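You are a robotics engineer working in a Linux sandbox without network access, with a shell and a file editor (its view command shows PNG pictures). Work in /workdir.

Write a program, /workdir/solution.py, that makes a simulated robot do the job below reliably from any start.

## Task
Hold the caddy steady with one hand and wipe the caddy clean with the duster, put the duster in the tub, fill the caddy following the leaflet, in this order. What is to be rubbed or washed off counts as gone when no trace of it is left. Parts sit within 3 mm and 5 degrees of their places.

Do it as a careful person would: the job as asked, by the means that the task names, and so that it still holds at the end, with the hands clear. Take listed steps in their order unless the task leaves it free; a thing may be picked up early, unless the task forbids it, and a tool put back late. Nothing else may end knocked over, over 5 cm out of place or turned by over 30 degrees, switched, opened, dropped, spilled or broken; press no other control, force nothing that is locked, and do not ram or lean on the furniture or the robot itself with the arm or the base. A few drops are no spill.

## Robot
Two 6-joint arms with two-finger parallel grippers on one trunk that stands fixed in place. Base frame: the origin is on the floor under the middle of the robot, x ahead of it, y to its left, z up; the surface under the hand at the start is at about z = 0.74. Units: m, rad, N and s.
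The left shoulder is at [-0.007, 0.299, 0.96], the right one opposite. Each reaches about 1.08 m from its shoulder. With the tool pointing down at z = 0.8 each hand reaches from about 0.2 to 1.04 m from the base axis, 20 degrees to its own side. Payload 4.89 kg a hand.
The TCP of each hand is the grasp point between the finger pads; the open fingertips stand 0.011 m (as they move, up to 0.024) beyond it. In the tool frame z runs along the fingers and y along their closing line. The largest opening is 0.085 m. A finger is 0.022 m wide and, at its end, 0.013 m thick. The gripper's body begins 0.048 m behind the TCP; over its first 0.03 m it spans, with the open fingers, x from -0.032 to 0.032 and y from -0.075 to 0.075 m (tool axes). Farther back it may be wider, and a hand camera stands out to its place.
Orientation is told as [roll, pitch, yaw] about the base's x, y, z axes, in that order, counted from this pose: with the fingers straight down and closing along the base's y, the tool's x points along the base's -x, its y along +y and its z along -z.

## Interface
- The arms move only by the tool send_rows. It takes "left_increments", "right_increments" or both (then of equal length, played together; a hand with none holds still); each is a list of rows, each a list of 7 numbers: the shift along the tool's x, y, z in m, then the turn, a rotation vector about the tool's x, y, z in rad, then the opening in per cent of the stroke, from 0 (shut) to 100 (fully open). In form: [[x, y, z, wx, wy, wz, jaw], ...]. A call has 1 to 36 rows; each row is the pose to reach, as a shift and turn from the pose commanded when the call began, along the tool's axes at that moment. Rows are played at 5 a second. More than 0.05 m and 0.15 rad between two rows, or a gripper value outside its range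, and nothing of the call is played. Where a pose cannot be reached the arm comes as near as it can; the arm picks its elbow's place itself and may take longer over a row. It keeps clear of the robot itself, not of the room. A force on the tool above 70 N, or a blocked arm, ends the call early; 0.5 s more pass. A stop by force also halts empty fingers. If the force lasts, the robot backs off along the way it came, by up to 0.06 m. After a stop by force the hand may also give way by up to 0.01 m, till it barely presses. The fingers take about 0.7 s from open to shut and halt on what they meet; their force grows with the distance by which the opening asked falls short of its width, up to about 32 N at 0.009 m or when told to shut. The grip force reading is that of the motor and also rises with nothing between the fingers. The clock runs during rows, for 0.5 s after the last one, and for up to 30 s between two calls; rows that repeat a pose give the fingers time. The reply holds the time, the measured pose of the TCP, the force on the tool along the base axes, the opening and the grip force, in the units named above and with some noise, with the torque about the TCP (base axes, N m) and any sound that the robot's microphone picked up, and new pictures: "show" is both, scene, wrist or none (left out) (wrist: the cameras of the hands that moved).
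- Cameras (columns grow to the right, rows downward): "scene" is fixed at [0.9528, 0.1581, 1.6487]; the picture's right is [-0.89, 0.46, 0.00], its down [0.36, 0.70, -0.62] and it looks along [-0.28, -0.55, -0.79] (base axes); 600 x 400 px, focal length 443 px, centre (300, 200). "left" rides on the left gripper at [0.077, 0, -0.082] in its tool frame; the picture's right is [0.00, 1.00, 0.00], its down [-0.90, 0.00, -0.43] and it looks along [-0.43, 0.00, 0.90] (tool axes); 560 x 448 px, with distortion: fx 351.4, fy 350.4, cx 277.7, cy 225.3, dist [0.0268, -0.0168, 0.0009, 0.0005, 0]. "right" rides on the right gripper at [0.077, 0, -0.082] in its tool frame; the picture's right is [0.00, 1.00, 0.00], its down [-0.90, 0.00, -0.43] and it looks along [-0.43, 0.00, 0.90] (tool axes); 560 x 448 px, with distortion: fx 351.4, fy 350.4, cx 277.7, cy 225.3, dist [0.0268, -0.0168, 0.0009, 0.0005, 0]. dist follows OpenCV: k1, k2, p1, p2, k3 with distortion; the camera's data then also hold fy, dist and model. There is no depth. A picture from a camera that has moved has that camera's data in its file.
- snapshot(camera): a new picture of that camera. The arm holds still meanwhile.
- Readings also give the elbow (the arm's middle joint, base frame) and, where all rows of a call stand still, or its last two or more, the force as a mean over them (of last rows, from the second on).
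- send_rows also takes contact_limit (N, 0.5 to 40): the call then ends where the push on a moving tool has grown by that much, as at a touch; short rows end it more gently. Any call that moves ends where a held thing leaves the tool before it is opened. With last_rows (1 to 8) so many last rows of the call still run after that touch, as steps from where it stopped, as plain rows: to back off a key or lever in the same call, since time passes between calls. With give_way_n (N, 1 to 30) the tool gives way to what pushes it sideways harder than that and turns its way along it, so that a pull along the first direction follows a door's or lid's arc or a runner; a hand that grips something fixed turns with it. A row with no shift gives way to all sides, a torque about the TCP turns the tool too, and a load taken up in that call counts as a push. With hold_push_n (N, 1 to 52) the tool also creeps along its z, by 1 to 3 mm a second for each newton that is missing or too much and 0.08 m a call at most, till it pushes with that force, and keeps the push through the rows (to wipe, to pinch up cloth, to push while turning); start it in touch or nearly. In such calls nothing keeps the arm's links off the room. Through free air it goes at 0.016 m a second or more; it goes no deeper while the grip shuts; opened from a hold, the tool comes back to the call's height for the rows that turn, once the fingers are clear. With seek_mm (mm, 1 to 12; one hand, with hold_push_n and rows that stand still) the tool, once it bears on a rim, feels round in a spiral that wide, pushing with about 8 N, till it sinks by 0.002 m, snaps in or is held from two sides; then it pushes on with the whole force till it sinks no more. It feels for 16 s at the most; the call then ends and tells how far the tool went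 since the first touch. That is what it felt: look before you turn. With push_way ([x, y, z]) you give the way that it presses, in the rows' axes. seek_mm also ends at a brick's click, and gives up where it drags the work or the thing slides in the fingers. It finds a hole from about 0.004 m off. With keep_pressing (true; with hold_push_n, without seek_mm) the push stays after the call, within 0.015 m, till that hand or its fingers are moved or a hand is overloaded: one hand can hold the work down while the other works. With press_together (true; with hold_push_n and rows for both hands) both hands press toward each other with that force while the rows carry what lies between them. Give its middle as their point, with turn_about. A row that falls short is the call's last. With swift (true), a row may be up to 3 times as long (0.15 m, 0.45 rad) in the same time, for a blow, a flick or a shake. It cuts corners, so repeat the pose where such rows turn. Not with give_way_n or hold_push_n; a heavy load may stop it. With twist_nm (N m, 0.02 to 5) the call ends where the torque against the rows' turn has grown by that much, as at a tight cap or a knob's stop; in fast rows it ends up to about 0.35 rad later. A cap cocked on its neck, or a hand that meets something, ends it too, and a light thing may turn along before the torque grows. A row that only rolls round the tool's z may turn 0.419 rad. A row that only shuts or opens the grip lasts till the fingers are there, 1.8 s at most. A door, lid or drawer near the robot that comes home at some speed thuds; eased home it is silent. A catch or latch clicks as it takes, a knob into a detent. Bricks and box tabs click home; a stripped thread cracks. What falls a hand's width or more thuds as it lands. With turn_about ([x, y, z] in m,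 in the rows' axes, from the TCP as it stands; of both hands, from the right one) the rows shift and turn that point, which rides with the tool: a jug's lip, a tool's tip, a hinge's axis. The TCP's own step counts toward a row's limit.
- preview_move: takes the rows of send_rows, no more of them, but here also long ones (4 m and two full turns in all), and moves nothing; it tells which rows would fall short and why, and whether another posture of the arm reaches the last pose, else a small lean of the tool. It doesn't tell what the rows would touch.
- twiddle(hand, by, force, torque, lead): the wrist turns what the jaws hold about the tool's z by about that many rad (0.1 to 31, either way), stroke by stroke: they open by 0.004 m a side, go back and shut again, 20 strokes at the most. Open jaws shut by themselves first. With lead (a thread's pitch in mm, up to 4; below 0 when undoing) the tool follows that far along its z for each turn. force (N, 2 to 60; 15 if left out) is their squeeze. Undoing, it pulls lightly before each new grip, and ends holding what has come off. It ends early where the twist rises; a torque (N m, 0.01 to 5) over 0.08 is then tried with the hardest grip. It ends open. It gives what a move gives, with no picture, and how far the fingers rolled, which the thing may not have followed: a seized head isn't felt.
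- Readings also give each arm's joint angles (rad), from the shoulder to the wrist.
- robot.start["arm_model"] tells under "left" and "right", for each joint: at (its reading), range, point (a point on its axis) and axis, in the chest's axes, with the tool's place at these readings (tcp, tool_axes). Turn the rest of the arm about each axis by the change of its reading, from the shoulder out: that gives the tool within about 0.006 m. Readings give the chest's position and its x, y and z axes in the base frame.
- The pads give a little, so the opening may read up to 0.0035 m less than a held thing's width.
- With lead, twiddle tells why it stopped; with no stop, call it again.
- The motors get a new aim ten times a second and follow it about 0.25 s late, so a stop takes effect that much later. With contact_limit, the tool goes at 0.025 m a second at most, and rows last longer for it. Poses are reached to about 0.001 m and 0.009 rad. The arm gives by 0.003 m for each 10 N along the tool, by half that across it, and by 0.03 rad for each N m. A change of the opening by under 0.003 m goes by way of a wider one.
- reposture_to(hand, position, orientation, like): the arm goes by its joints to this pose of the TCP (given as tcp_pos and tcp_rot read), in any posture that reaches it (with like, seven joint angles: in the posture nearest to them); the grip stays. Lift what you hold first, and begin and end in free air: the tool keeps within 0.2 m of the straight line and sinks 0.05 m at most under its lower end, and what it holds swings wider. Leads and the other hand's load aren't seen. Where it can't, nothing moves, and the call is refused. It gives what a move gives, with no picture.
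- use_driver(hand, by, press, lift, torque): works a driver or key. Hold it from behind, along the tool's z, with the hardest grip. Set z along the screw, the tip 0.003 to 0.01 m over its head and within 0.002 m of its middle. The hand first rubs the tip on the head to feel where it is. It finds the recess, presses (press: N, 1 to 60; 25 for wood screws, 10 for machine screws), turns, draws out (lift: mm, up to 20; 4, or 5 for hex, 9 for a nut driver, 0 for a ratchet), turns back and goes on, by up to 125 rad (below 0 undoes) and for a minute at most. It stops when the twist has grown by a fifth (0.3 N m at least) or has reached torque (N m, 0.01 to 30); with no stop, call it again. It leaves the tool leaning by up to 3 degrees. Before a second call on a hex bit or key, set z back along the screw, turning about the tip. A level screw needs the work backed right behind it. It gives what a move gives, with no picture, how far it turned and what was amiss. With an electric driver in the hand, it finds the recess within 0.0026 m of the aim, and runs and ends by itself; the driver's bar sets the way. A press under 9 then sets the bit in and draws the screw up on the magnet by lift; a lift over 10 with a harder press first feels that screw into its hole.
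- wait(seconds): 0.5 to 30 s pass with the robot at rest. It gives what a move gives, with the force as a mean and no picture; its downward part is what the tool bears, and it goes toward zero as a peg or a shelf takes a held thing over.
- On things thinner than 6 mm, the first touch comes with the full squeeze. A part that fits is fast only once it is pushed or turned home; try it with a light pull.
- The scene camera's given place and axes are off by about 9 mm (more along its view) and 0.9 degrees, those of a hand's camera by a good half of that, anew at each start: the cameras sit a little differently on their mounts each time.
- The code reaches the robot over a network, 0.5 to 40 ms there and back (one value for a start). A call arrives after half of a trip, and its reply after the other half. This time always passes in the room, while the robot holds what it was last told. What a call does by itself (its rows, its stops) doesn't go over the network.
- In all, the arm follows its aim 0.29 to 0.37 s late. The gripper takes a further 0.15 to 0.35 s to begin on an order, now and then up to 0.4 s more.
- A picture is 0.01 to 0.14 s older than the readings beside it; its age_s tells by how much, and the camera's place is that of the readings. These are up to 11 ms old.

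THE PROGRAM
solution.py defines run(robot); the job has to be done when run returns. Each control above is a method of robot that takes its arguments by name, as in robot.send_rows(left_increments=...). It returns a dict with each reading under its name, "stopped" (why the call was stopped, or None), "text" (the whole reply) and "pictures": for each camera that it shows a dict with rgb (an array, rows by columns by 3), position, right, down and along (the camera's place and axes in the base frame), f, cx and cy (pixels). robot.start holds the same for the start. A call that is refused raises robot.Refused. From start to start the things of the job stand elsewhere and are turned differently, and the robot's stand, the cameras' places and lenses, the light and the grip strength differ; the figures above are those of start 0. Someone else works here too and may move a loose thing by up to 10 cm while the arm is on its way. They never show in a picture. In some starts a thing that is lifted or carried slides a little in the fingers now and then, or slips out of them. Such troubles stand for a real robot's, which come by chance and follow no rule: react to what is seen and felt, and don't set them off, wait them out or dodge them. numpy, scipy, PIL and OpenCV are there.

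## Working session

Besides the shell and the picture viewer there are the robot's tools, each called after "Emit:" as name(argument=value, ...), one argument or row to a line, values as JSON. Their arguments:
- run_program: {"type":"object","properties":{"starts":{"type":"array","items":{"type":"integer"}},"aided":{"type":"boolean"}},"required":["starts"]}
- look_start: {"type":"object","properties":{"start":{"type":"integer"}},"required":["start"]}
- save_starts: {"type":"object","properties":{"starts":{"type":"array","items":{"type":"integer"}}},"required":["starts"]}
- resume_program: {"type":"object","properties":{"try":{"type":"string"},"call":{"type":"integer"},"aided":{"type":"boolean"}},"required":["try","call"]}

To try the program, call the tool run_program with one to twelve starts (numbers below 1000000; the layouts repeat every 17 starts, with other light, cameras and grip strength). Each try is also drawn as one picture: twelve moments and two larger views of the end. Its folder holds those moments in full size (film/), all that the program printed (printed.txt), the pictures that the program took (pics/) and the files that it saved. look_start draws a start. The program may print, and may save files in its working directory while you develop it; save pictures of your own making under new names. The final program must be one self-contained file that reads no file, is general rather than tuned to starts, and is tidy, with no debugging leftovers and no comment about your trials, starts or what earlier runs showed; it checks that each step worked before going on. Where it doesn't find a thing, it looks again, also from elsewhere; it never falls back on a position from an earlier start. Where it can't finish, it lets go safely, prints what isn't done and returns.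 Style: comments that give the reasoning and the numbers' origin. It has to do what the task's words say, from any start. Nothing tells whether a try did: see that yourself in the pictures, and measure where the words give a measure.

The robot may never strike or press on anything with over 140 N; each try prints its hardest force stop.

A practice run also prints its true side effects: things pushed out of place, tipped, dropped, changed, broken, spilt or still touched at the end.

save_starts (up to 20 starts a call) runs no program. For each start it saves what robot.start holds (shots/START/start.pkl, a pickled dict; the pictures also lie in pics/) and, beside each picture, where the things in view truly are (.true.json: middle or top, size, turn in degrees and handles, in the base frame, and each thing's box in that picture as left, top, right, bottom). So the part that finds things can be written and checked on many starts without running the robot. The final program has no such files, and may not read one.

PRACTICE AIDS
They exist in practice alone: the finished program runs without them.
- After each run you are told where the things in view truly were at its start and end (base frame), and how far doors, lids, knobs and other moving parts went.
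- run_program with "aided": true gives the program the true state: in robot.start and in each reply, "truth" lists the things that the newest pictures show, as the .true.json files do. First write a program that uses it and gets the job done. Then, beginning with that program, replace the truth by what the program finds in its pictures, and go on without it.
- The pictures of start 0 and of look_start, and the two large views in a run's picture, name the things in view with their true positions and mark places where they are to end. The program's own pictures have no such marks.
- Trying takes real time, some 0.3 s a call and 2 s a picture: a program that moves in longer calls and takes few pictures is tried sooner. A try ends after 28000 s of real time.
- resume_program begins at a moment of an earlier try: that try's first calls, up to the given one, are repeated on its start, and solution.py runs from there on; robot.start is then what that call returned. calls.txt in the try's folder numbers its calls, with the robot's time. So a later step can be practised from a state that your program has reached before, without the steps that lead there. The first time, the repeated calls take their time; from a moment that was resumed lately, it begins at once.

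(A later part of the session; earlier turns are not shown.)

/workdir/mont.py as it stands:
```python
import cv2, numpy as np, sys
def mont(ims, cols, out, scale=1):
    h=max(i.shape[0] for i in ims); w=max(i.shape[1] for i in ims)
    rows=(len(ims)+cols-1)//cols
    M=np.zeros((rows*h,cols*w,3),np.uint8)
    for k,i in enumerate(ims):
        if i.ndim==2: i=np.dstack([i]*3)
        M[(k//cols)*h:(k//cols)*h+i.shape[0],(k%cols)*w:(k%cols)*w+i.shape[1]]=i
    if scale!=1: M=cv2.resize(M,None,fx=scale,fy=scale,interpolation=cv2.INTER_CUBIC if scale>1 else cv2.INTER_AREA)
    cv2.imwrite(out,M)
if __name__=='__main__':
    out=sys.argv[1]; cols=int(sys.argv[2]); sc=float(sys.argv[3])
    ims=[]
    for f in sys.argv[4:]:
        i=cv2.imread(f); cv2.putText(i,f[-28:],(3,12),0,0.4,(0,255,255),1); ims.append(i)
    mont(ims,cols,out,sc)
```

```bash
cd /workdir; cat p2_arm.py; cat dev.py skip.py lv.py
```

```text
# ---------------------------------------------------------------------- arms

class Setback(Exception):
    """A step went wrong in a way that another attempt may mend."""


DOWN = np.diag([-1.0, 1.0, -1.0])       # the tool's axes at orientation [0, 0, 0]
CAMERA = np.array([0.077, 0.0, -0.082])  # its place and line of sight in the tool frame
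SIGHT = np.array([-0.43, 0.0, 0.90])
STROKE = 0.085
ALOFT = TABLE + 0.123                   # 13 mm over the tallest things, the sticks in the pots


def attitude(azimuth, lean=0.0, spin=0.0):
    """Tool axes that lean from straight down towards an azimuth; spin 0 has the camera behind."""
    return turn(UP * azimuth) @ turn((0, -lean, 0)) @ turn(UP * spin) @ DOWN


def fingertip(width):
    """How far the fingertips stand beyond the TCP (felt on the table at six openings)."""
    return float(np.interp(width, [0.017, 0.034, 0.051, 0.068, 0.085],
                           [0.024, 0.023, 0.021, 0.017, 0.011]))


def tips_at(point, axes, width):
    """The tool pose that has the middle of the fingertips at a point."""
    return pose(point - axes[:, 2] * fingertip(width), axes)


def hand_boxes(width):
    """The hand in the tool frame: fingers, their links, then body, plug and camera."""
    tip, y, boxes = fingertip(width), width / 2, []
    for x, outer, back, front in ((0.011, y + 0.013, 0.040, 0.0), (0.020, y + 0.021, 0.055, 0.031),
                                  (0.020, 0.6 * y + 0.05, 0.090, 0.047)):
        boxes += [((-x, y, tip - back), (x, outer, tip - front)),
                  ((-x, -outer, tip - back), (x, -y, tip - front))]
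    return np.array(boxes + [((-0.035, -0.045, -0.2), (0.035, 0.045, -0.048)),
                             ((-0.058, -0.03, -0.125), (0, 0.03, -0.085)),
                             ((0, -0.02, -0.113), (0.095, 0.02, -0.087))])


def subdivide(poses, step, twist):
    """The poses after the first, with as many between them as the row limits need."""
    rows = []
    for a, b in zip(poses, poses[1:]):
        shift, rotation = b[:3, 3] - a[:3, 3], turn_of(inverse(a) @ b)
        count = int(np.ceil(max(length(shift) / step, length(rotation) / twist, 0.5)))
        rows += [pose(a[:3, 3] + shift * k / count, a[:3, :3] @ turn(rotation * k / count))
                 for k in range(1, count + 1)]
    return rows


class Arm:
    """One arm with its hand and camera."""
    # From the arm model: the wrist's centre lies HAND behind the TCP, WRIST beyond the
    # forearm's end and SIDEWAYS inside the arm's plane. STRETCH leaves the elbow bent
    # by 0.27 rad, and SPIN keeps 0.1 rad from the last joint's stop.
    HAND, WRIST, SIDEWAYS, STRETCH, SPIN = 0.242, 0.100, 0.134, 0.8095, 2.95

    def __init__(self, robot, name, readings):
        self.robot, self.name, self.readings = robot, name, readings
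        self.side = 1 if name == 'left' else -1
        self.shoulder = (np.array(robot.start['arm_model'][name]['point'][0])
                         + robot.start['chest position'])
        self.aim, self.opening = self.tool, STROKE      # as last commanded
        self.mount = None                   # the camera's offset from its given place
        self.load, self.hold = None, None   # the thing held and its pose in the tool frame
        self.least = 0.0                    # a narrower opening means that the load is gone

    @property
    def tool(self):
        angles = self.readings[self.name + '_tcp_rot']
        return pose(self.readings[self.name + '_tcp_pos'],
                    Rotation.from_euler('xyz', angles).as_matrix() @ DOWN)

    @property
    def width(self):
        return self.readings[self.name + '_width']

    def wrist(self, tool):
        return tool[:3, 3] - self.HAND * tool[:3, 2]

    def linkage(self, wrist, pointing):
        """The axis of the last joint but one, and how far the arm is stretched."""
        out = wrist - self.shoulder
        heading = bearing(out) + self.side * np.arcsin(min(1, self.SIDEWAYS / length(out[:2])))
        normal = np.array([-np.sin(heading), np.cos(heading), 0])
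        axis = np.cross(pointing, normal)
        axis /= length(axis)
        return axis, length(out - self.WRIST * axis + self.side * self.SIDEWAYS * normal)

    def posture(self, tool):
        """The arm's stretch and the last joint's angle at a tool pose."""
        axis, stretch = self.linkage(self.wrist(tool), tool[:3, 2])
        return stretch, np.arctan2(-axis @ tool[:3, 1], -axis @ tool[:3, 0])

    def reaches(self, tool, spare=0.0):
        stretch, spin = self.posture(tool)
        return stretch <= self.STRETCH - spare and abs(spin) <= self.SPIN

    def within_reach(self, tool):
        """The pose, drawn level towards the shoulder if the arm is too short for it."""
        for _ in range(3):
            inward = (self.shoulder - self.wrist(tool)) * (1, 1, 0)
            tool = shifted(tool, inward / length(inward)
                           * max(0, self.posture(tool)[0] - self.STRETCH))
        return tool

    def aloft(self, tool):
        """The pose, raised till the hand and its load pass over everything."""
        points = lattice(hand_boxes(self.width), 2)
        if self.load:
            points = np.vstack([points, apply(self.hold, lattice(self.load.shape.boxes, 2))])
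        rise = ALOFT - apply(tool, points)[:, 2].min()
        return self.within_reach(shifted(tool, UP * max(0, rise)))

    def run(self, poses, opening=None, step=0.04, twist=0.135, **options):
        """Move through tool poses; tells whether the arm went all the way unstopped."""
        if opening is not None:
            self.opening = opening
        jaw = float(np.clip(100 * self.opening / STROKE, 0, 100))
        rows = subdivide([self.aim, *poses], step, twist)
        while rows:
            batch, rows = rows[:22], rows[22:]      # 22 rows turn by less than half a turn
            moves = [inverse(self.aim) @ row for row in batch]
            self.readings.update(self.robot.send_rows(**options, **{self.name + '_increments': [
                [*move[:3, 3].tolist(), *turn_of(move).tolist(), jaw] for move in moves]}))
            # After a stop, a push or a shortfall the robot counts from where the hand is.
            # Otherwise the error is mostly the joints' friction, some 0.5 mm anew with each
            # move, so only a part of it is taken as an error of the aim.
            error = inverse(batch[-1]) @ self.tool
            short = length(error[:3, 3]) > 0.006 or length(turn_of(error)) > 0.025
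            gain = 1 if short or self.readings['stopped'] or 'hold_push_n' in options else 0.3
            self.aim = batch[-1] @ pose(gain * error[:3, 3], turn(gain * turn_of(error)))
            if self.load and self.width < self.least:
                lost, self.load = self.load, None
                raise Setback(f'the {lost.name} slipped out of the {self.name} hand')
            if self.readings['stopped']:
                return False
        return not short or 'hold_push_n' in options

    def move(self, *poses, **options):
        if not self.run(poses, **options):
            raise Setback(f'the {self.name} arm was stopped: '
                          + (self.readings['stopped'] or 'out of reach'))

    def press(self, poses, force, way, **options):
        """Move through poses while the tool pushes with a force along a direction of the room."""
        self.move(*poses, hold_push_n=force, push_way=(way @ self.aim[:3, :3]).tolist(), **options)

    def feel(self, target, limit, step=0.003):
        """Go slowly to a pose; tells whether a touch of `limit` newtons came first."""
        return not self.run([target], step=step, contact_limit=limit)

    def travel(self, target, opening=None):
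        """Go up, over everything and down to a pose, and come to rest there.

        The wrist goes straight and the last joint turns evenly, so the whole way
        is within reach and never crosses that joint's stop.
        """
        ends = self.aloft(self.aim), self.aloft(target)
        states = [np.r_[self.wrist(end), end[:3, 2], self.posture(end)[1]] for end in ends]
        change = states[1] - states[0]
        step = 0.03 if self.load else 0.04
        count = int(np.ceil(max(apart(*ends) / step, length(change[:3]) / step,
                                (abs(change[6]) + length(change[3:6])) / 0.12, 1)))
        way = [ends[0]]
        for share in np.arange(1, count) / count:
            wrist, pointing, (spin,) = np.split(states[0] + share * change, [3, 6])
            pointing /= length(pointing)
            x = -turn(-pointing * spin) @ self.linkage(wrist, pointing)[0]
            way.append(self.aloft(pose(wrist + self.HAND * pointing,
                                       np.c_[x, np.cross(pointing, x), pointing])))
        self.move(*way, ends[1], target, target, target, opening=opening, step=step * 1.15)

    def grip(self, opening):
        """Set the fingers; a row that does nothing else lasts till they are there."""
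        self.move(self.aim, opening=opening)

    def release(self, opening, rise):
        self.load = None
        self.grip(opening)
        self.move(self.within_reach(shifted(self.aim, UP * rise)), step=0.01)

    def leaning(self, point, width, closing=None):
        """The most upright pose within reach that has the fingertips at a point.

        The fingers close across the lean, so that both stand equally high, or else
        along the azimuth `closing`.
        """
        azimuth = bearing(point - self.shoulder)
        spin = 0.0 if closing is None else wrap(closing - np.pi / 2 - azimuth, np.pi)
        for lean in np.arange(0, 0.8, 0.04):
            tool = tips_at(point, attitude(azimuth, lean, spin), width)
            if self.reaches(shifted(tool, UP * 0.08), 0.005):
                return tool
        return None

    def viewpoint(self, point, distance, spin=0.0, least_lean=-0.2):
        """The most upright pose within reach that has a point in the middle of the picture."""
        for lean in np.arange(least_lean, 0.8, 0.05):
            axes = attitude(bearing(point - self.shoulder), lean, spin)
            tool = pose(point - axes @ (CAMERA + distance * SIGHT), axes)
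            if self.reaches(tool):
                break
        return self.aloft(tool)

    def park(self):
        rest = pose(self.shoulder + (0.29, 0.13 * self.side, 0.09), attitude(0.0))
        if length(self.tool[:3, 3] - rest[:3, 3]) > 0.02:
            self.travel(rest)


# ---- development wrapper (not in the final program)
import time, pickle, traceback, sys
_T0 = time.time(); _N = [0]; _ROOM = []; _LOG = []
def _p(*a):
    t = _ROOM[0].readings['t'] if _ROOM else 0
    print(f'[{t:6.1f} {time.time()-_T0:4.0f}s c{_C[0]}]', *a, flush=True)
_C = [0]
def _fmt(P):
    r = np.degrees(Rotation.from_matrix(P[:3, :3]).as_euler('xyz'))
    return '(%.1f %.1f %.1f | %.1f %.1f %.1f)' % (*(1000 * P[:3, 3]), *r)
_ri = Room.__init__
def _init(self, robot):
    _ri(self, robot); _ROOM[:] = [self]
Room.__init__ = _init
_vi = View.__init__
def _vinit(self, picture, mount=None, bodies=()):
    _vi(self, picture, mount, bodies); _N[0] += 1; self.n = _N[0]
    _LOG.append(dict(n=self.n, pic={**picture, 'rgb': cv2.imencode('.png', np.asarray(picture['rgb']))[1]}, mount=mount,
                     bodies=[(o.name if o else None, f, b) for o, f, b in bodies], fits=[],
                     read={k: v for k, v in _ROOM[0].readings.items() if k not in ('pictures', 'arm_model', 'text')}))
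    self.log = _LOG[-1]
    held = [a for a in _ROOM[0].arms if a.load]
    if held and 'truth' in _ROOM[0].readings:
        a = held[0]; c = apply(a.tool @ a.hold, UP * a.load.shape.height / 2)
        near = [t for t in _ROOM[0].readings['truth'] if 'centre' in t and t['name'] != 'caddy' and length(np.array(t['centre']) - c) < 0.035]
        for t in near: _p('  truth', t['name'], 'off', (1000 * (np.array(t['centre']) - c)).round(), 'yaw', t.get('yaw'), 'tilt', t.get('tilt'))
View.__init__ = _vinit
_fi = Fit.__init__
def _finit(self, views, thing, guess, slack, *a, **k):
    _fi(self, views, thing, guess, slack, *a, **k)
    who = sys._getframe(1).f_code.co_name
    if who == 'measure': who = sys._getframe(2).f_code.co_name
    views[-1].log['fits'].append((thing.name, who, guess, self.pose, self.worth))
    if who not in ('detect', 'fit') or (who == 'fit' and self.support > 0.55):
        _p(f'  fit v{views[-1].n} {who} {thing.name}', _fmt(self.pose), 'd', _fmt(inverse(guess) @ self.pose),
           'sup %.2f sh %.2f col %.2f w %.2f sp %.2f' % (self.support, self.share, self.colour, self.worth, 1000 * self.spread),
           *([_fmt(self.mount)] if len(views) > 1 else []))
Fit.__init__ = _finit
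class _Robot:
    def __init__(self, robot): self._r = robot; self.start = robot.start; self.Refused = robot.Refused
    def __getattr__(self, name):
        f = getattr(self._r, name)
        def call(**k):
            r = f(**k); _C[0] += 1
            odd = {a: b for a, b in r.items() if a not in self.start and 'mean' not in a and 'allow' not in a and a not in ('truth', 'taken')}
            if r.get('stopped') or odd: _p('  reply', name, r.get('stopped'), odd)
            return r
        return call
def _trace(cls, name, after=None):
    f = getattr(cls, name)
    def g(self, *a, **k):
        if not after: _p(name, *[getattr(x, 'name', '') for x in a])
        r = f(self, *a, **k)
        if after: after(self, r, *a, **k)
        return r
    setattr(cls, name, g)
for _c, _ns in ((Room, 'locate calibrate confirm survey survey_parts'), (Filling, 'take insert seek_caddy'), (Wiping, 'find pinch put_down inspect hold rub stow wipe')):
    for _n in _ns.split():
        if hasattr(_c, _n): _trace(_c, _n)
_trace(Room, 'sightings', lambda s, r, v, th, *a: _p(f'  sight v{v.n}', th.name, *['%s %.2f' % (_fmt(f.pose), f.worth) for f in r]))
_trace(Filling, 'plan', lambda s, r, part: _p('  plan', r[0].name, 'grip', _fmt(r[1] @ pose(axes=DOWN)), 'flip', _fmt(r[2])))
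def _err(arm, target, point): return (1000 * (apply(arm.tool, point) - apply(target, point))).round(1)
_trace(Arm, 'feel', lambda s, r, target, *a, **k: _p('  feel', r, 'err', _err(s, target, s.hold[:3, 3] if s.load else np.zeros(3)), 'F', s.readings[s.name + '_wrist_force']))
_trace(Arm, 'grip', lambda s, r, o: _p('  grip', o, s.width, s.readings[s.name + '_gripper_force']))
_trace(Arm, 'press', lambda s, r, *a, **k: _p('  press', _fmt(inverse(_ROOM[0].caddy.pose) @ s.tool @ pose(UP * 0.024, DOWN)), 'w', s.width, 'F', s.readings['left_wrist_force'], s.readings['right_wrist_force']))
_run = run
def run(robot):
    try: _run(_Robot(robot))
    except Exception: traceback.print_exc(file=sys.stdout)
    _p('end')
    pickle.dump(_LOG, open('log.pkl', 'wb'))
SKIP = True
"""lv.py RUN views [cols scale]: draw logged views with their fits"""
import sys,pickle,glob
exec(open('/workdir/p1_vision.py').read()+open('/workdir/p2_arm.py').read())
from mont import mont
SH={'caddy':CADDY,'tub':TUB,'divider':DIVIDER,'tissue pack':PACK,'lid':LID,**{c+' pot':Pot(c) for c in('purple','orange','green')}}
TH={k:Thing(k,v) for k,v in SH.items()}
def load(run):
    run,_,st=str(run).partition(':')
    return {e['n']:e for e in pickle.load(open(glob.glob(f'runs/{int(run):03d}_start{st or "*"}')[0]+'/log.pkl','rb'))}
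def mk(e):
    return View({**e['pic'],'rgb':cv2.imdecode(e['pic']['rgb'],1)},e['mount'],[(TH.get(o),f,b) for o,f,b in e['bodies']])
def draw(v,fits,up=1):
    im=np.clip(v.rgb*150/v.grey,0,255).astype(np.uint8)[:,:,::-1].copy()
    if up!=1: im=cv2.resize(im,None,fx=up,fy=up,interpolation=cv2.INTER_CUBIC)
    for name,P,col in fits:
        if name not in TH: continue
        ed=TH[name].shape.edges((inverse(P)@v.camera)[:3,3]); pts=apply(P,ed[:,:3]); ok=v.shows(pts,TH[name])
        for p,o in zip((v.project(pts)+0.5)*up-0.5,ok):
            cv2.circle(im,tuple(int(x) for x in (p*16).round()),16,col if o else (90,90,90),-1,cv2.LINE_AA,4)
    return im
def crop(v,name,P,up=4,pad=12,marks=True):
    im=draw(v,[(name,P,(0,255,0))] if marks else [],up)
    px=v.project(apply(P,lattice(TH[name].shape.boxes,2)))
    a=np.maximum(px.min(0)-pad,0).astype(int)*up; b=(px.max(0)+pad).astype(int)*up
    return im[a[1]:b[1],a[0]:b[0]]
if __name__=='__main__':
    L=load(sys.argv[1]); ims=[]
    cols=int(sys.argv[3]) if len(sys.argv)>3 else 3; sc=float(sys.argv[4]) if len(sys.argv)>4 else 1
    for n in eval(sys.argv[2]):
        e=L[n]; best={}
        for name,who,g,P,w in e['fits']:
            k=(name,who=='detect',tuple((P[:2,3]/0.03).round()) if name=='divider' else 0)
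            if w>=best.get(k,(0.2,))[0]: best[k]=(w,P)
        fits=[(k[0],P,(0,255,0) if w>=0.7 else (0,0,255)) for k,(w,P) in best.items() if not k[1] or (k[0],False,k[2]) not in best]
        im=draw(mk(e),fits if len(sys.argv)<6 else [],max(1,sc)); cv2.putText(im,str(n),(3,16),0,0.6,(0,255,255),2); ims.append(im)
    mont(ims,cols,'my/a.png',min(1,sc))
```

```bash
cd /workdir; cat p3_job.py
```

```text
# ------------------------------------------------------------------- looking

SURE = 0.6      # a fit's worth from which a close view counts as showing the thing
MOVED = 0.14    # a thing may be moved by 10 cm, and a first sighting be 4 cm off


class Part(Thing):
    """A thing that goes into the caddy, gripped across `axis` and `depth` below its top."""

    def __init__(self, name, shape, x, y, z=CADDY_FLOOR, yaw=0.0, axis=1, depth=0.016):
        super().__init__(name, shape)
        self.goal = upright(x, y, z, yaw)       # its place in the caddy's frame
        self.axis, self.depth, self.width = axis, depth, shape.size[axis]


class Room:
    """What is known of the things, and the ways to look for them."""

    def __init__(self, robot):
        self.robot, self.readings = robot, dict(robot.start)
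        self.arms = [Arm(robot, name, self.readings) for name in ('left', 'right')]
        self.caddy, self.tub = Thing('caddy', CADDY), Thing('tub', TUB)
        self.duster = Thing('duster', DUSTER)
        # A divider is gripped by its edges: the arms are too short to come from its side.
        self.dividers = [Part('divider', DIVIDER, POCKET_X, y, yaw=np.pi / 2)
                         for y in (-SLOT_Y, SLOT_Y)]
        self.pack = Part('tissue pack', PACK, REAR_X, 0, axis=0)
        # The lid's plug is 6 mm deep; the fingers stay on the 9 mm plate over it.
        self.lid = Part('lid', LID, REAR_X, 0, RIM - 0.006, axis=0, depth=0.0075)
        self.pots = [Part(colour + ' pot', Pot(colour), POCKET_X, y, depth=0.015)
                     for colour, y in (('purple', -POCKET_Y), ('orange', 0), ('green', POCKET_Y))]
        self.parts = [*self.dividers, self.pack, self.lid, *self.pots]

    def other(self, arm):
        return self.arms[arm is self.arms[0]]

    def nearest(self, point):
        """The arm nearest to a point, a free one if there is any."""
        return min(self.arms, key=lambda arm: (bool(arm.load), length(point - arm.shoulder)))

    def use(self, arm):
        """Clear the way for an arm."""
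        if not self.other(arm).load:
            self.other(arm).park()
        return arm

    def bodies(self):
        held = {arm.load: arm.tool @ arm.hold for arm in self.arms if arm.load}
        standing = {thing: thing.pose for thing in (self.caddy, self.tub, *self.parts)
                    if thing.pose is not None}
        return [(thing, frame, thing.shape.boxes) for thing, frame in {**standing, **held}.items()]

    def view(self, arm=None):
        """A new picture from an arm's camera, or else from the scene camera."""
        name = arm.name if arm else 'scene'
        self.readings.update(self.robot.snapshot(camera=name))
        hands = [(None, each.tool, hand_boxes(each.width)[:6 if each is arm else None])
                 for each in self.arms]
        return View(self.readings['pictures'][name], arm and arm.mount, self.bodies() + hands)

    def note(self, thing, frame, rough=False):
        """Record a thing's pose; what is in the caddy moves with it."""
        if rough:
            frame = upright(*frame[:2, 3], TABLE + thing.shape.foot, yaw_of(frame))
        if thing is self.caddy:
            for part in self.parts:
                if part.inside:
                    part.pose = frame @ inverse(thing.pose) @ part.pose
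        thing.pose = frame

    def sightings(self, view, thing, middle, radius, least):
        """Fits of a thing in a view, without those that lie on another part."""
        others = [part for part in self.parts if thing in self.parts and part is not thing
                  and part.pose is not None]
        return [fit for fit in detect(view, thing, middle, radius, 4 if thing in self.dividers else 2)
                if fit.worth >= least and fit.spread < 0.005
                and not any((np.abs(apply(inverse(part.pose), fit.pose[:3, 3]))
                             < part.shape.size / 2 + 0.012)[:2].all() for part in others)]

    def recognise(self, view, thing, middle=None):
        """Update a standing thing from a close view; tells whether the view shows it."""
        if thing.pose is not None:
            fit = measure(view, thing, thing.pose)
            if fit.worth >= SURE and fit.spread < 0.005:
                self.note(thing, fit.pose, view.rough)
                return True
            # A few edges, or edges of one direction, only bear out that it has not moved.
            if fit.support >= SURE and apart(fit.pose, thing.pose) < 0.002:
                return True
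        middle, radius = (thing.pose[:3, 3], MOVED) if middle is None else (middle, 0.28)
        for fit in self.sightings(view, thing, middle, radius, SURE)[:1]:
            self.note(thing, fit.pose, view.rough)
            return True
        return False

    def look(self, arm, point, distance=0.27, spin=0.0):
        self.use(arm).travel(arm.viewpoint(point, distance, spin),
                             opening=None if arm.load else STROKE)
        return self.view(arm)

    def overviews(self, near):
        """Ever wider views, each with the middle and radius of the region to search."""
        if near is not None:
            for spin in (0.0, 1.2, -1.2):
                yield self.look(self.nearest(near), near, 0.40, spin), near, 0.28
        free = [arm for arm in self.arms if not arm.load]
        for arm in free:
            arm.park()
        yield self.view(), np.array([0.7, 0.0, TABLE]), 0.8
        for arm in free:
            for azimuth in (-0.6, 0.0, 0.6):
                point = arm.shoulder * (1, 1, 0) + turn(UP * azimuth) @ (0.75, 0, TABLE)
                yield self.look(arm, point, 0.50), point, 0.45

    def confirm(self, thing, guess):
        """Look from close by where a thing is thought to be, and follow it if it lies aside."""
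        before = thing.pose
        self.note(thing, guess, rough=guess is not before)
        for _ in range(3):
            guess, top = thing.pose, apply(thing.pose, UP * thing.shape.height)
            if not self.recognise(self.look(self.nearest(top), top), thing):
                break
            if apart(thing.pose, guess) < 0.04:
                return True
        thing.pose = before
        return False

    def locate(self, thing, near=None):
        """Measure a standing thing, looking for it as widely as it takes."""
        if thing.pose is not None:
            if self.confirm(thing, thing.pose):
                return
            near = thing.pose[:3, 3]
        for view, middle, radius in self.overviews(near):
            for fit in self.sightings(view, thing, middle, radius, 0.4)[:2]:
                if self.confirm(thing, fit.pose):
                    return
        raise Setback(f'the {thing.name} was not found')

    def calibrate(self, arm):
        """Fit the camera's mount, and the caddy with it, to views from four sides."""
        views, seeds = [], []
        for spin, lean in ((0.0, 0.25), (1.5, -0.1), (-1.5, -0.1), (0.0, -0.35)):
            top = apply(self.caddy.pose, UP * RIM)
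            self.use(arm).travel(arm.viewpoint(top, 0.25, spin, lean), opening=STROKE)
            view = self.view(arm)
            # The mount may be 7 mm off, so each view first gets a pose of its own.
            for fit in self.sightings(view, self.caddy, top, MOVED, 0.5)[:1]:
                views.append(view)
                seeds.append(fit.pose)
        fit = len(views) >= 3 and Fit(views, self.caddy, self.caddy.pose, (0.02, 0.02, 0, 0, 0, 0.2),
                                      reach=4, mount_slack=(0.005,) * 3 + (0.01,) * 3, seeds=seeds)
        if not fit or fit.support < 0.45:
            raise Setback(f'the {arm.name} camera could not be calibrated')
        arm.mount = fit.mount
        self.note(self.caddy, fit.pose)

    def survey(self):
        """Sight the large things with the scene camera, and calibrate the hands' cameras."""
        view = self.view()
        for thing in (self.caddy, self.tub, self.pack, self.lid):
            if thing.pose is None:
                for fit in self.sightings(view, thing, (0.7, 0.0), 0.8, 0.5)[:1]:
                    self.note(thing, fit.pose, rough=True)
        self.locate(self.caddy)
        first = self.nearest(self.caddy.pose[:3, 3])
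        for arm in (first, self.other(first)):
            if arm.mount is None:
                self.calibrate(arm)

    def survey_parts(self):
        """Find the lid and the pots from over the pack, and the dividers from over the pots."""
        self.locate(self.pack)
        middle = self.pack.pose[:3, 3]
        for parts, distance in (([self.lid, *self.pots], 0.36), (self.dividers, 0.27)):
            view = self.look(self.nearest(middle), middle, distance)
            for part in [part for part in parts if not self.recognise(view, part, middle)]:
                self.locate(part, middle)
            middle = np.mean([apply(pot.pose, UP * 0.07) for pot in self.pots], axis=0)
        # The right divider goes into the right slot, which the right arm can reach.
        self.dividers[0].pose, self.dividers[1].pose = sorted(
            (divider.pose for divider in self.dividers), key=lambda frame: bearing(frame[:3, 3]))

    def clearance(self, tool, width, but):
        """The least distance from the hand at a pose to the table and the other things."""
        points = apply(tool, lattice(hand_boxes(width), 4))
        gaps = [points[:, 2].min() - TABLE]
        for thing, frame, boxes in self.bodies():
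            if thing is not but:
                local = apply(inverse(frame), points)[:, None]
                outside = np.maximum(np.maximum(boxes[:, 0] - local, local - boxes[:, 1]), 0)
                gaps.append(np.linalg.norm(outside, axis=2).min())
        return min(gaps)


# -------------------------------------------------------------------- wiping

def cloth_map(view, middle, radius, z):
    """A level grid of points 3 mm apart, and which of them show the duster.

    The trays are nearly as blue, but have only half the table's brightness.
    """
    grid = level_grid(middle, radius, z, 0.003)
    flat, seen = view.flatten(view.colour('blue') * (view.rgb.mean(2) > 0.55 * view.grey), grid)
    cloth = ((flat > 0.5) & seen).astype(np.uint8)
    for operation in (cv2.MORPH_CLOSE, cv2.MORPH_OPEN):
        cloth = cv2.morphologyEx(cloth, operation, np.ones((3, 3), np.uint8))
    return grid, cloth


def cloth_middle(view, middle, radius):
    """The point of the table that lies deepest inside the duster's outline, if it shows."""
    grid, cloth = cloth_map(view, middle, radius, TABLE + 0.01)
    depth = 0.003 * cv2.distanceTransform(np.pad(cloth, 1), cv2.DIST_L2, 5)[1:-1, 1:-1]
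    if depth.max() < 0.018:
        return None
    _, labels = cv2.connectedComponents((depth > 0.7 * depth.max()).astype(np.uint8))
    return grid[labels == labels.flat[depth.argmax()]].mean(0) - UP * 0.01


def specks(view, caddy):
    """Dark spots on the caddy's front wall, a row (y, z) each."""
    step = 0.0005
    y, z = np.meshgrid(np.arange(-0.104, 0.104, step), np.arange(0.003, RIM - 0.003, step))
    grid = apply(caddy.pose, np.dstack([np.full_like(y, FRONT_WALL), y, z]))
    flat = cv2.GaussianBlur(view.flatten(np.log(view.rgb.mean(2) + 8), grid)[0], (0, 0), 2.5)
    # The lesser curvature of the brightness: high at a spot, zero along a shadow's edge.
    yy, zz, yz = (cv2.Sobel(flat, cv2.CV_32F, *order) / 4 for order in ((2, 0), (0, 2), (1, 1)))
    depth = 25 * ((yy + zz) / 2 - np.hypot((yy - zz) / 2, yz))
    logo = cv2.dilate(view.flatten(view.colour('green'), grid)[0], np.ones((17, 17))) > 0.5
    found = (depth == cv2.dilate(depth, np.ones((9, 9)))) & ~logo & (z > 0.008) & (z < RIM - 0.007)
    print('   specks', np.c_[1000 * y, ].shape and np.c_[1000 * y[found], 1000 * z[found], 1000 * depth[found]][np.argsort(-depth[found])[:22]].round().astype(int).tolist())
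    found &= depth > 0.025
    return np.c_[y[found], z[found]]


class Wiping:
    """Wipes the caddy with one hand while the other holds it, and stows the duster."""
    OPENING = 0.06      # gathers a fold about 10 mm thick

    def __init__(self, room):
        self.room, self.caddy, self.duster = room, room.caddy, room.duster
        self.lay = None     # where the duster lay at first: a free spot of the table

    def carrier(self):
        return next((arm for arm in self.room.arms if arm.load), None)

    def find(self):
        """The duster's middle, as measured from straight above."""
        room, duster = self.room, self.duster
        if duster.pose is None:
            views = chain([(room.view(), (0.7, 0.0), 0.8)], room.overviews(self.caddy.pose[:3, 3]))
        else:
            views = room.overviews(duster.pose[:3, 3])
        for view, middle, radius in views:
            point = cloth_middle(view, middle, radius)
            if point is not None:
                point = cloth_middle(room.look(room.nearest(point), point, 0.33), point, 0.2)
            if point is not None:
                duster.pose = pose(point)
                return point
        raise Setback('the duster was not found')

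    def pinch(self, arm, point):
        """Press the open fingers onto the duster, gather a fold and lift it."""
        for _ in range(3):
            tool = arm.leaning(point, self.OPENING)
            if tool is None:
                raise Setback(f'the {arm.name} hand cannot reach the duster')
            self.room.use(arm).travel(shifted(tool, UP * 0.14), self.OPENING)
            aimed, point = point, cloth_middle(self.room.view(arm), point, 0.2)
            if point is None:
                raise Setback('the duster is not where it was')
            if length(point - aimed) < 0.035:
                break
            self.duster.pose = pose(point)
        arm.move(shifted(tool, UP * 0.06))
        arm.feel(shifted(tool, -UP * 0.003), 3, 0.004)
        arm.press([arm.aim] * 4, 5, -UP)
        arm.press([arm.aim] * 8, 5, -UP, opening=0)
        arm.load, arm.hold, arm.least = self.duster, pose(UP * fingertip(0)), 0.0015
        arm.move(arm.aloft(arm.aim), step=0.02)

    def put_down(self, arm, tool):
        """Lower the duster till the tool is at a pose, slowly, so that it piles up there."""
        arm.travel(arm.aloft(tool))
        arm.move(arm.within_reach(shifted(tool, UP * 0.08)), step=0.02)
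        arm.feel(tool, 5, 0.005)
        self.duster.pose = pose((*apply(arm.tool, arm.hold[:3, 3])[:2], TABLE))
        arm.release(0.05, 0.07)

    def inspect(self, arm):
        """The specks on the front wall, seen from 0.2 m and 40 degrees above."""
        for _ in range(3):
            middle = apply(self.caddy.pose, (FRONT_WALL, 0, RIM / 2))
            axes = attitude(yaw_of(self.caddy.pose) - 0.2 * arm.side, 0.42)
            self.room.use(arm).travel(
                arm.aloft(pose(middle - axes @ (CAMERA + 0.21 * SIGHT), axes)), STROKE)
            view, before = self.room.view(arm), self.caddy.pose
            if not self.room.recognise(view, self.caddy):
                self.room.locate(self.caddy)
            elif apart(self.caddy.pose, before) < 0.015:
                return specks(view, self.caddy)
        raise Setback("the caddy's wall could not be seen")

    def hold(self, arm):
        """Grip the middle wall between two slots, leaning away from the wiping hand."""
        def grip():
            for y, lean in product((0, POCKET_Y * arm.side), (0.45, 0.55, 0.65, 0.75)):
                point = (MIDDLE_WALL, y - arm.side * 0.012 * np.tan(lean), RIM - 0.027)
                tool = self.caddy.pose @ tips_at(point, attitude(-arm.side * np.pi / 2, lean), 0.005)
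                if arm.reaches(tool) and arm.reaches(tool @ pose((0, 0, -0.085))):
                    return tool
            raise Setback(f'the {arm.name} hand cannot reach the caddy')

        planned = grip()
        arm.travel(planned @ pose((0, 0, -0.085)), 0.03)
        if not self.room.recognise(self.room.view(arm), self.caddy) or apart(grip(), planned) > 0.015:
            raise Setback('the caddy is not where it was')
        arm.move(grip() @ pose((0, 0, -0.045)))
        touched = arm.feel(grip(), 5, 0.005)
        if not touched:
            arm.grip(0)
        if touched or not 0.0015 < arm.width < 0.008:      # the wall is 5 mm thick
            self.let_go(arm)
            raise Setback("the fingers missed the caddy's wall")

    def let_go(self, arm):
        arm.grip(0.03)
        arm.move(arm.aim @ pose((0, 0, -0.06)), step=0.015)

    def rub(self, arm, spots):
        """Wipe to and fro over the spots with 4 N, in lanes from the top down and up again."""
        spots = np.vstack([spots, (-0.05, 0.03), (0.05, 0.06)])
        ends = np.clip((spots[:, 0].min() - 0.02, spots[:, 0].max() + 0.02), -0.1, 0.1)
        # The cloth is squeezed down the wall, so it also wipes 3 cm under the fingertips.
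        lanes = np.linspace(spots[:, 1].max(), max(0.028, spots[:, 1].min()), 3)
        frame, axes = self.caddy.pose, attitude(0.0, 0.8)

        def tool(x, y, z):
            return frame @ tips_at(np.array([x, y, z]), axes, 0)

        y, far = ends[::-arm.side]
        arm.travel(tool(FRONT_WALL - 0.07, y, lanes[0] + 0.03))
        # The gathered cloth flattens to about 2 cm.
        arm.move(tool(FRONT_WALL - 0.028, y, lanes[0]), step=0.01)
        arm.press([arm.aim] * 6, 4, frame[:3, 0])
        for z in (*lanes, *lanes[::-1]):
            x = apply(inverse(frame) @ arm.aim, UP * fingertip(0))[0]
            arm.press([tool(x, y, z), tool(x, far, z)], 4, frame[:3, 0], step=0.015)
            y, far = far, y
        arm.move(tool(FRONT_WALL - 0.07, y, lanes[0] + 0.03), step=0.02)

    def wipe(self):
        room, wiper = self.room, self.carrier()
        if not wiper:
            room.locate(room.tub)
            point = self.find()
            self.lay = point if self.lay is None else self.lay
            # The hand on the duster's side of the caddy wipes, so that the arms do not cross.
            wiper = room.arms[int(apply(inverse(self.caddy.pose), self.lay)[1] < 0)]
        holder = room.other(wiper)
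        spots = self.inspect(holder)
        if not wiper.load:
            self.pinch(wiper, point)
        for _ in range(4):
            self.hold(holder)
            try:
                self.rub(wiper, spots)
            finally:
                wiper.travel(wiper.aloft(wiper.leaning(self.lay, 0)))
                self.let_go(holder)
            spots = self.inspect(holder)
            if not len(spots):
                return
        raise Setback(f'{len(spots)} specks are left on the caddy')

    def over_tub(self, arm):
        """The fingertips 1 cm under the tub's rim, with the duster's fold along the tub."""
        tub = self.room.tub.pose
        return arm.leaning(apply(tub, UP * (TUB.height - 0.01)), 0, yaw_of(tub))

    def stowed(self):
        """Whether the duster lies in the tub with no more than 3 square cm over the rim."""
        room, tub = self.room, self.room.tub
        top = apply(tub.pose, UP * TUB.height)
        view = room.look(room.nearest(top), top, 0.30)
        room.recognise(view, tub)
        grid, cloth = cloth_map(view, tub.pose[:3, 3], 0.2, top[2])
        points = np.abs(apply(inverse(tub.pose), grid[cloth > 0]))
        inside = (points[:, :2] < TUB.size[:2] / 2 + 0.002).all(1)
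        print('   stowed', inside.sum() * 0.09, (~inside).sum() * 0.09)
        return inside.sum() * 0.003 ** 2 > 0.004 and (~inside).sum() * 0.003 ** 2 < 0.0003

    def stow(self):
        room, arm = self.room, self.carrier()
        if arm and self.over_tub(arm) is None:      # leave it for the other hand
            self.put_down(arm, arm.leaning(self.lay + UP * 0.035, 0))
        if not self.carrier():
            room.locate(room.tub)
            arm = room.nearest(room.tub.pose[:3, 3])
            self.pinch(arm, self.find())
        for _ in range(3):
            tool, before = self.over_tub(arm), room.tub.pose
            if tool is None:
                raise Setback(f'the {arm.name} hand cannot reach the tub')
            room.use(arm).travel(arm.aloft(shifted(tool, UP * 0.18)))
            room.recognise(room.view(arm), room.tub)
            if apart(room.tub.pose, before) < 0.01:
                break
        self.put_down(arm, tool)
        if not self.stowed():
            raise Setback('the duster is not wholly in the tub')


# ------------------------------------------------------------------- filling

class Filling:
    """Takes the parts and puts them into the caddy."""
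    SPARE = 0.014   # the fingers come down this much wider than the part

    def __init__(self, room):
        self.room, self.caddy = room, room.caddy

    def plan(self, part):
        """The arm, the tool's pose in the part's frame, and which way round the part goes in.

        The hand leans about the fingers' closing line, as little as the arm's reach allows.
        """
        options = []
        for arm, yaw, flip, spin, depth, lean in product(
                self.room.arms, np.radians(range(-90, 90, 30) if part.shape.is_round else [0]),
                (0, np.pi), (0, np.pi), {part.depth, min(part.depth, 0.012)},
                np.radians(range(-44, 45, 2))):
            grip = tips_at(UP * (part.shape.height - depth),
                           attitude((1 - part.axis) * np.pi / 2, lean, spin), part.width)
            start = part.pose @ upright(0, 0, 0, yaw) @ grip
            if not arm.reaches(shifted(start, UP * 0.02), 0.002):
                continue
            end = shifted(self.caddy.pose @ part.goal @ upright(0, 0, 0, flip) @ grip,
                          UP * (RIM + 0.015 - part.goal[2, 3]))
            # On its way up the part may be drawn in by 2 cm without meeting its neighbours.
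            lifted = shifted(start, UP * (ALOFT - part.pose[2, 3]))
            if arm.reaches(end, 0.005) and arm.posture(lifted)[0] < arm.STRETCH + 0.015:
                spins = arm.posture(start)[1], arm.posture(end)[1]
                turned = length(turn_of(inverse(start) @ end)) > 2.2 or yaw != 0
                cost = (abs(lean) + 0.05 * (abs(spins[1] - spins[0]) + abs(spins[0]))
                        + 0.5 * turned + 0.3 * (depth < part.depth))
                options.append((cost, arm, yaw, grip, flip))
        for least in (0.004, 0.001):
            for _, arm, yaw, grip, flip in sorted(options, key=lambda option: option[0]):
                start = part.pose @ upright(0, 0, 0, yaw) @ grip
                if all(self.room.clearance(start @ pose((0, 0, -back)), part.width + self.SPARE,
                                           part) >= least for back in (0, 0.02, 0.04)):
                    return arm, upright(0, 0, 0, yaw) @ grip, upright(0, 0, 0, flip - yaw)
        raise Setback(f'no hand can take the {part.name} where it stands')

    def take(self, part):
        """Grip a part and lift it; returns the arm and the part's goal in the caddy's frame."""
        room = self.room
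        arm, grip, flip = self.plan(part)
        planned = part.pose
        room.use(arm).travel(planned @ grip @ pose((0, 0, -0.055)), part.width + self.SPARE)
        if not room.recognise(room.view(arm), part) or apart(part.pose, planned) > 0.015:
            raise Setback(f'the {part.name} is not where it was')
        if part.shape.is_round:
            part.pose = pose(part.pose[:3, 3], planned[:3, :3])
        tool = part.pose @ grip
        arm.move(tool @ pose((0, 0, -0.035)))
        touched = arm.feel(tool, 5, 0.004)
        if not touched:
            arm.grip(0)
        if touched or not -0.005 < arm.width - part.width < 0.002:     # the pads give 3.5 mm
            arm.release(part.width + self.SPARE, 0.04)
            raise Setback(f'the fingers missed the {part.name}')
        # The fingers have centred the part between them and turned it square to their pads.
        offset = (inverse(arm.tool) @ part.pose - inverse(grip))[:3, 3]
        arm.load, arm.hold = part, shifted(inverse(grip), offset * (1, 0, 1))
        arm.least, part.inside = part.width - 0.012, False
        arm.move(shifted(arm.aim, UP * 0.02), step=0.007)
        return arm, part.goal @ flip

    def sight(self, arm):
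        """Measure the part in the hand and the caddy under it; tells whether both are as they were."""
        part, view, pads = arm.load, self.room.view(arm), pose(UP * 0.012)
        before = arm.hold, self.caddy.pose

        def fit(x, z, swing):
            # Between the pads the part can slide and swing, but hardly turn any other way.
            guess = arm.tool @ pads @ pose((x, 0, z), turn((0, swing, 0))) @ inverse(pads) @ arm.hold
            return Fit([view], part, guess, (0.005, 0.001, 0.005, 0, 0.08, 0.01), arm.tool @ pads, 16)

        best = fit(0, 0, 0)
        if best.support < 0.7:
            best = max([best, *starmap(fit, product((-0.007, 0, 0.007), (0, 0.006, 0.012),
                                                    (-0.3, -0.15, 0, 0.15, 0.3)))],
                       key=lambda each: each.support)
        if best.support >= SURE:
            arm.hold = inverse(arm.tool) @ best.pose
        view.bodies = self.room.bodies() + view.bodies[-2:]
        if not self.room.recognise(view, self.caddy):
            self.seek_caddy(arm)
            return False
        return (apart(self.caddy.pose, before[1]) < 0.005
                and length((arm.hold - before[0])[:3, 3]) < 0.005)

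    def seek_caddy(self, arm):
        """Look past the load, from either side, for a caddy that is no longer under it."""
        start = arm.aloft(arm.aim)
        for side in (0.11, -0.11):
            arm.travel(arm.within_reach(shifted(start @ pose((0, side, 0)), UP * 0.09)))
            if self.room.recognise(self.room.view(arm), self.caddy):
                return
        raise Setback('the caddy is not where it was')

    def insert(self, arm, goal):
        part = arm.load
        entry = RIM - goal[2, 3]    # at this height its underside is level with the rim

        def tool(height, offset=(0, 0)):
            return self.caddy.pose @ shifted(goal, (*offset, height)) @ inverse(arm.hold)

        def height():
            return (inverse(self.caddy.pose) @ arm.tool @ arm.hold)[2, 3] - goal[2, 3]

        for _ in range(4):
            arm.travel(arm.aloft(tool(entry)))
            if self.sight(arm):
                arm.feel(tool(entry + 0.012), 4, 0.005)
                arm.move(arm.aim, arm.aim)
                if self.sight(arm):
                    break
        else:
            raise Setback(f'the {part.name} could not be lined up')
        # The fingers are outside the walls, so they must stay over the rim.
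        tips = apply(tool(0), lattice(hand_boxes(arm.width)[:2], 2))[:, 2].min()
        lowest = max(0.0, TABLE + RIM + 0.001 - tips)
        first = max(entry - 0.009, lowest)
        # A divider has 1 mm of play to either side; if a part lands on the rim, try beside it.
        for offset in 0.001 * np.array([(0, 0), (1, 0), (-1, 0), (0, 1), (0, -1), (2, 0), (-2, 0)]):
            arm.move(*[tool(entry + 0.003, offset)] * 2, step=0.005)
            if not arm.feel(tool(first, offset), 3, 0.002) or height() < entry - 0.0045:
                break
        else:
            raise Setback(f'the {part.name} does not go in')
        if first > lowest:
            arm.feel(tool(lowest), 8, 0.004)
        part.inside, part.pose = True, self.caddy.pose @ goal
        arm.release(part.width + 0.007, 0.03)

    def misplacement(self, part):
        """How far a part in the caddy is from its place, in the caddy's frame."""
        top = apply(part.pose, UP * part.shape.height)
        view = self.room.look(self.room.nearest(top), top, 0.2)
        self.room.recognise(view, self.caddy)
        fit = Fit([view], part, part.pose, (0.004, 0.004, 0, 0, 0, 0.03), reach=10)
        found = inverse(self.caddy.pose) @ fit.pose
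        print('   check', part.name, (1000 * (found[:3, 3] - part.goal[:3, 3])).round(1),
              np.degrees(turn_of(inverse(part.goal) @ found)).round(1), round(fit.support, 2), round(fit.share, 2))

    def fill(self, part):
        if any(arm.load for arm in self.room.arms):
            raise RuntimeError('still holding')
        self.room.locate(part)
        if part.shape.is_round:     # the pots stand in a row, and keep their turn to it
            part.pose = upright(*part.pose[:3, 3], self.row)
        if part is self.room.dividers[0]:
            self.row = yaw_of(part.pose)
        self.insert(*self.take(part))
        self.misplacement(part)


# ------------------------------------------------------------------- the job

def attempt(step):
    for _ in range(4):
        try:
            step()
            return True
        except Setback as setback:
            print('Setback:', setback)
    return False


def run(robot):
    room = Room(robot)
    wiping, filling = Wiping(room), Filling(room)
    steps = [('find the caddy', room.survey), ('wipe the caddy', wiping.wipe),
             ('put the duster in the tub', wiping.stow), ('find the parts', room.survey_parts),
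             *[(f'put in the {part.name}', partial(filling.fill, part)) for part in room.parts]]
    if globals().get('SKIP'): del steps[1:3]
    while steps and attempt(steps[0][1]):
        del steps[0]
    if steps:
        print('Not done:', ', '.join(name for name, _ in steps))
    for arm in room.arms:
        arm.park()
```

```bash
cd /workdir; ls runs/011_start9 runs/011_start9/film; nproc
```

```text
runs/011_start9:
calls.txt
film
film.png
log.pkl
pics
printed.txt
solution.py

runs/011_start9/film:
00_0s.png
01_23s.png
02_42s.png
03_67s.png
04_89s.png
05_113s.png
06_133s.png
07_166s.png
08_200s.png
09_250s.png
10_303s.png
11_352s.png
2
```

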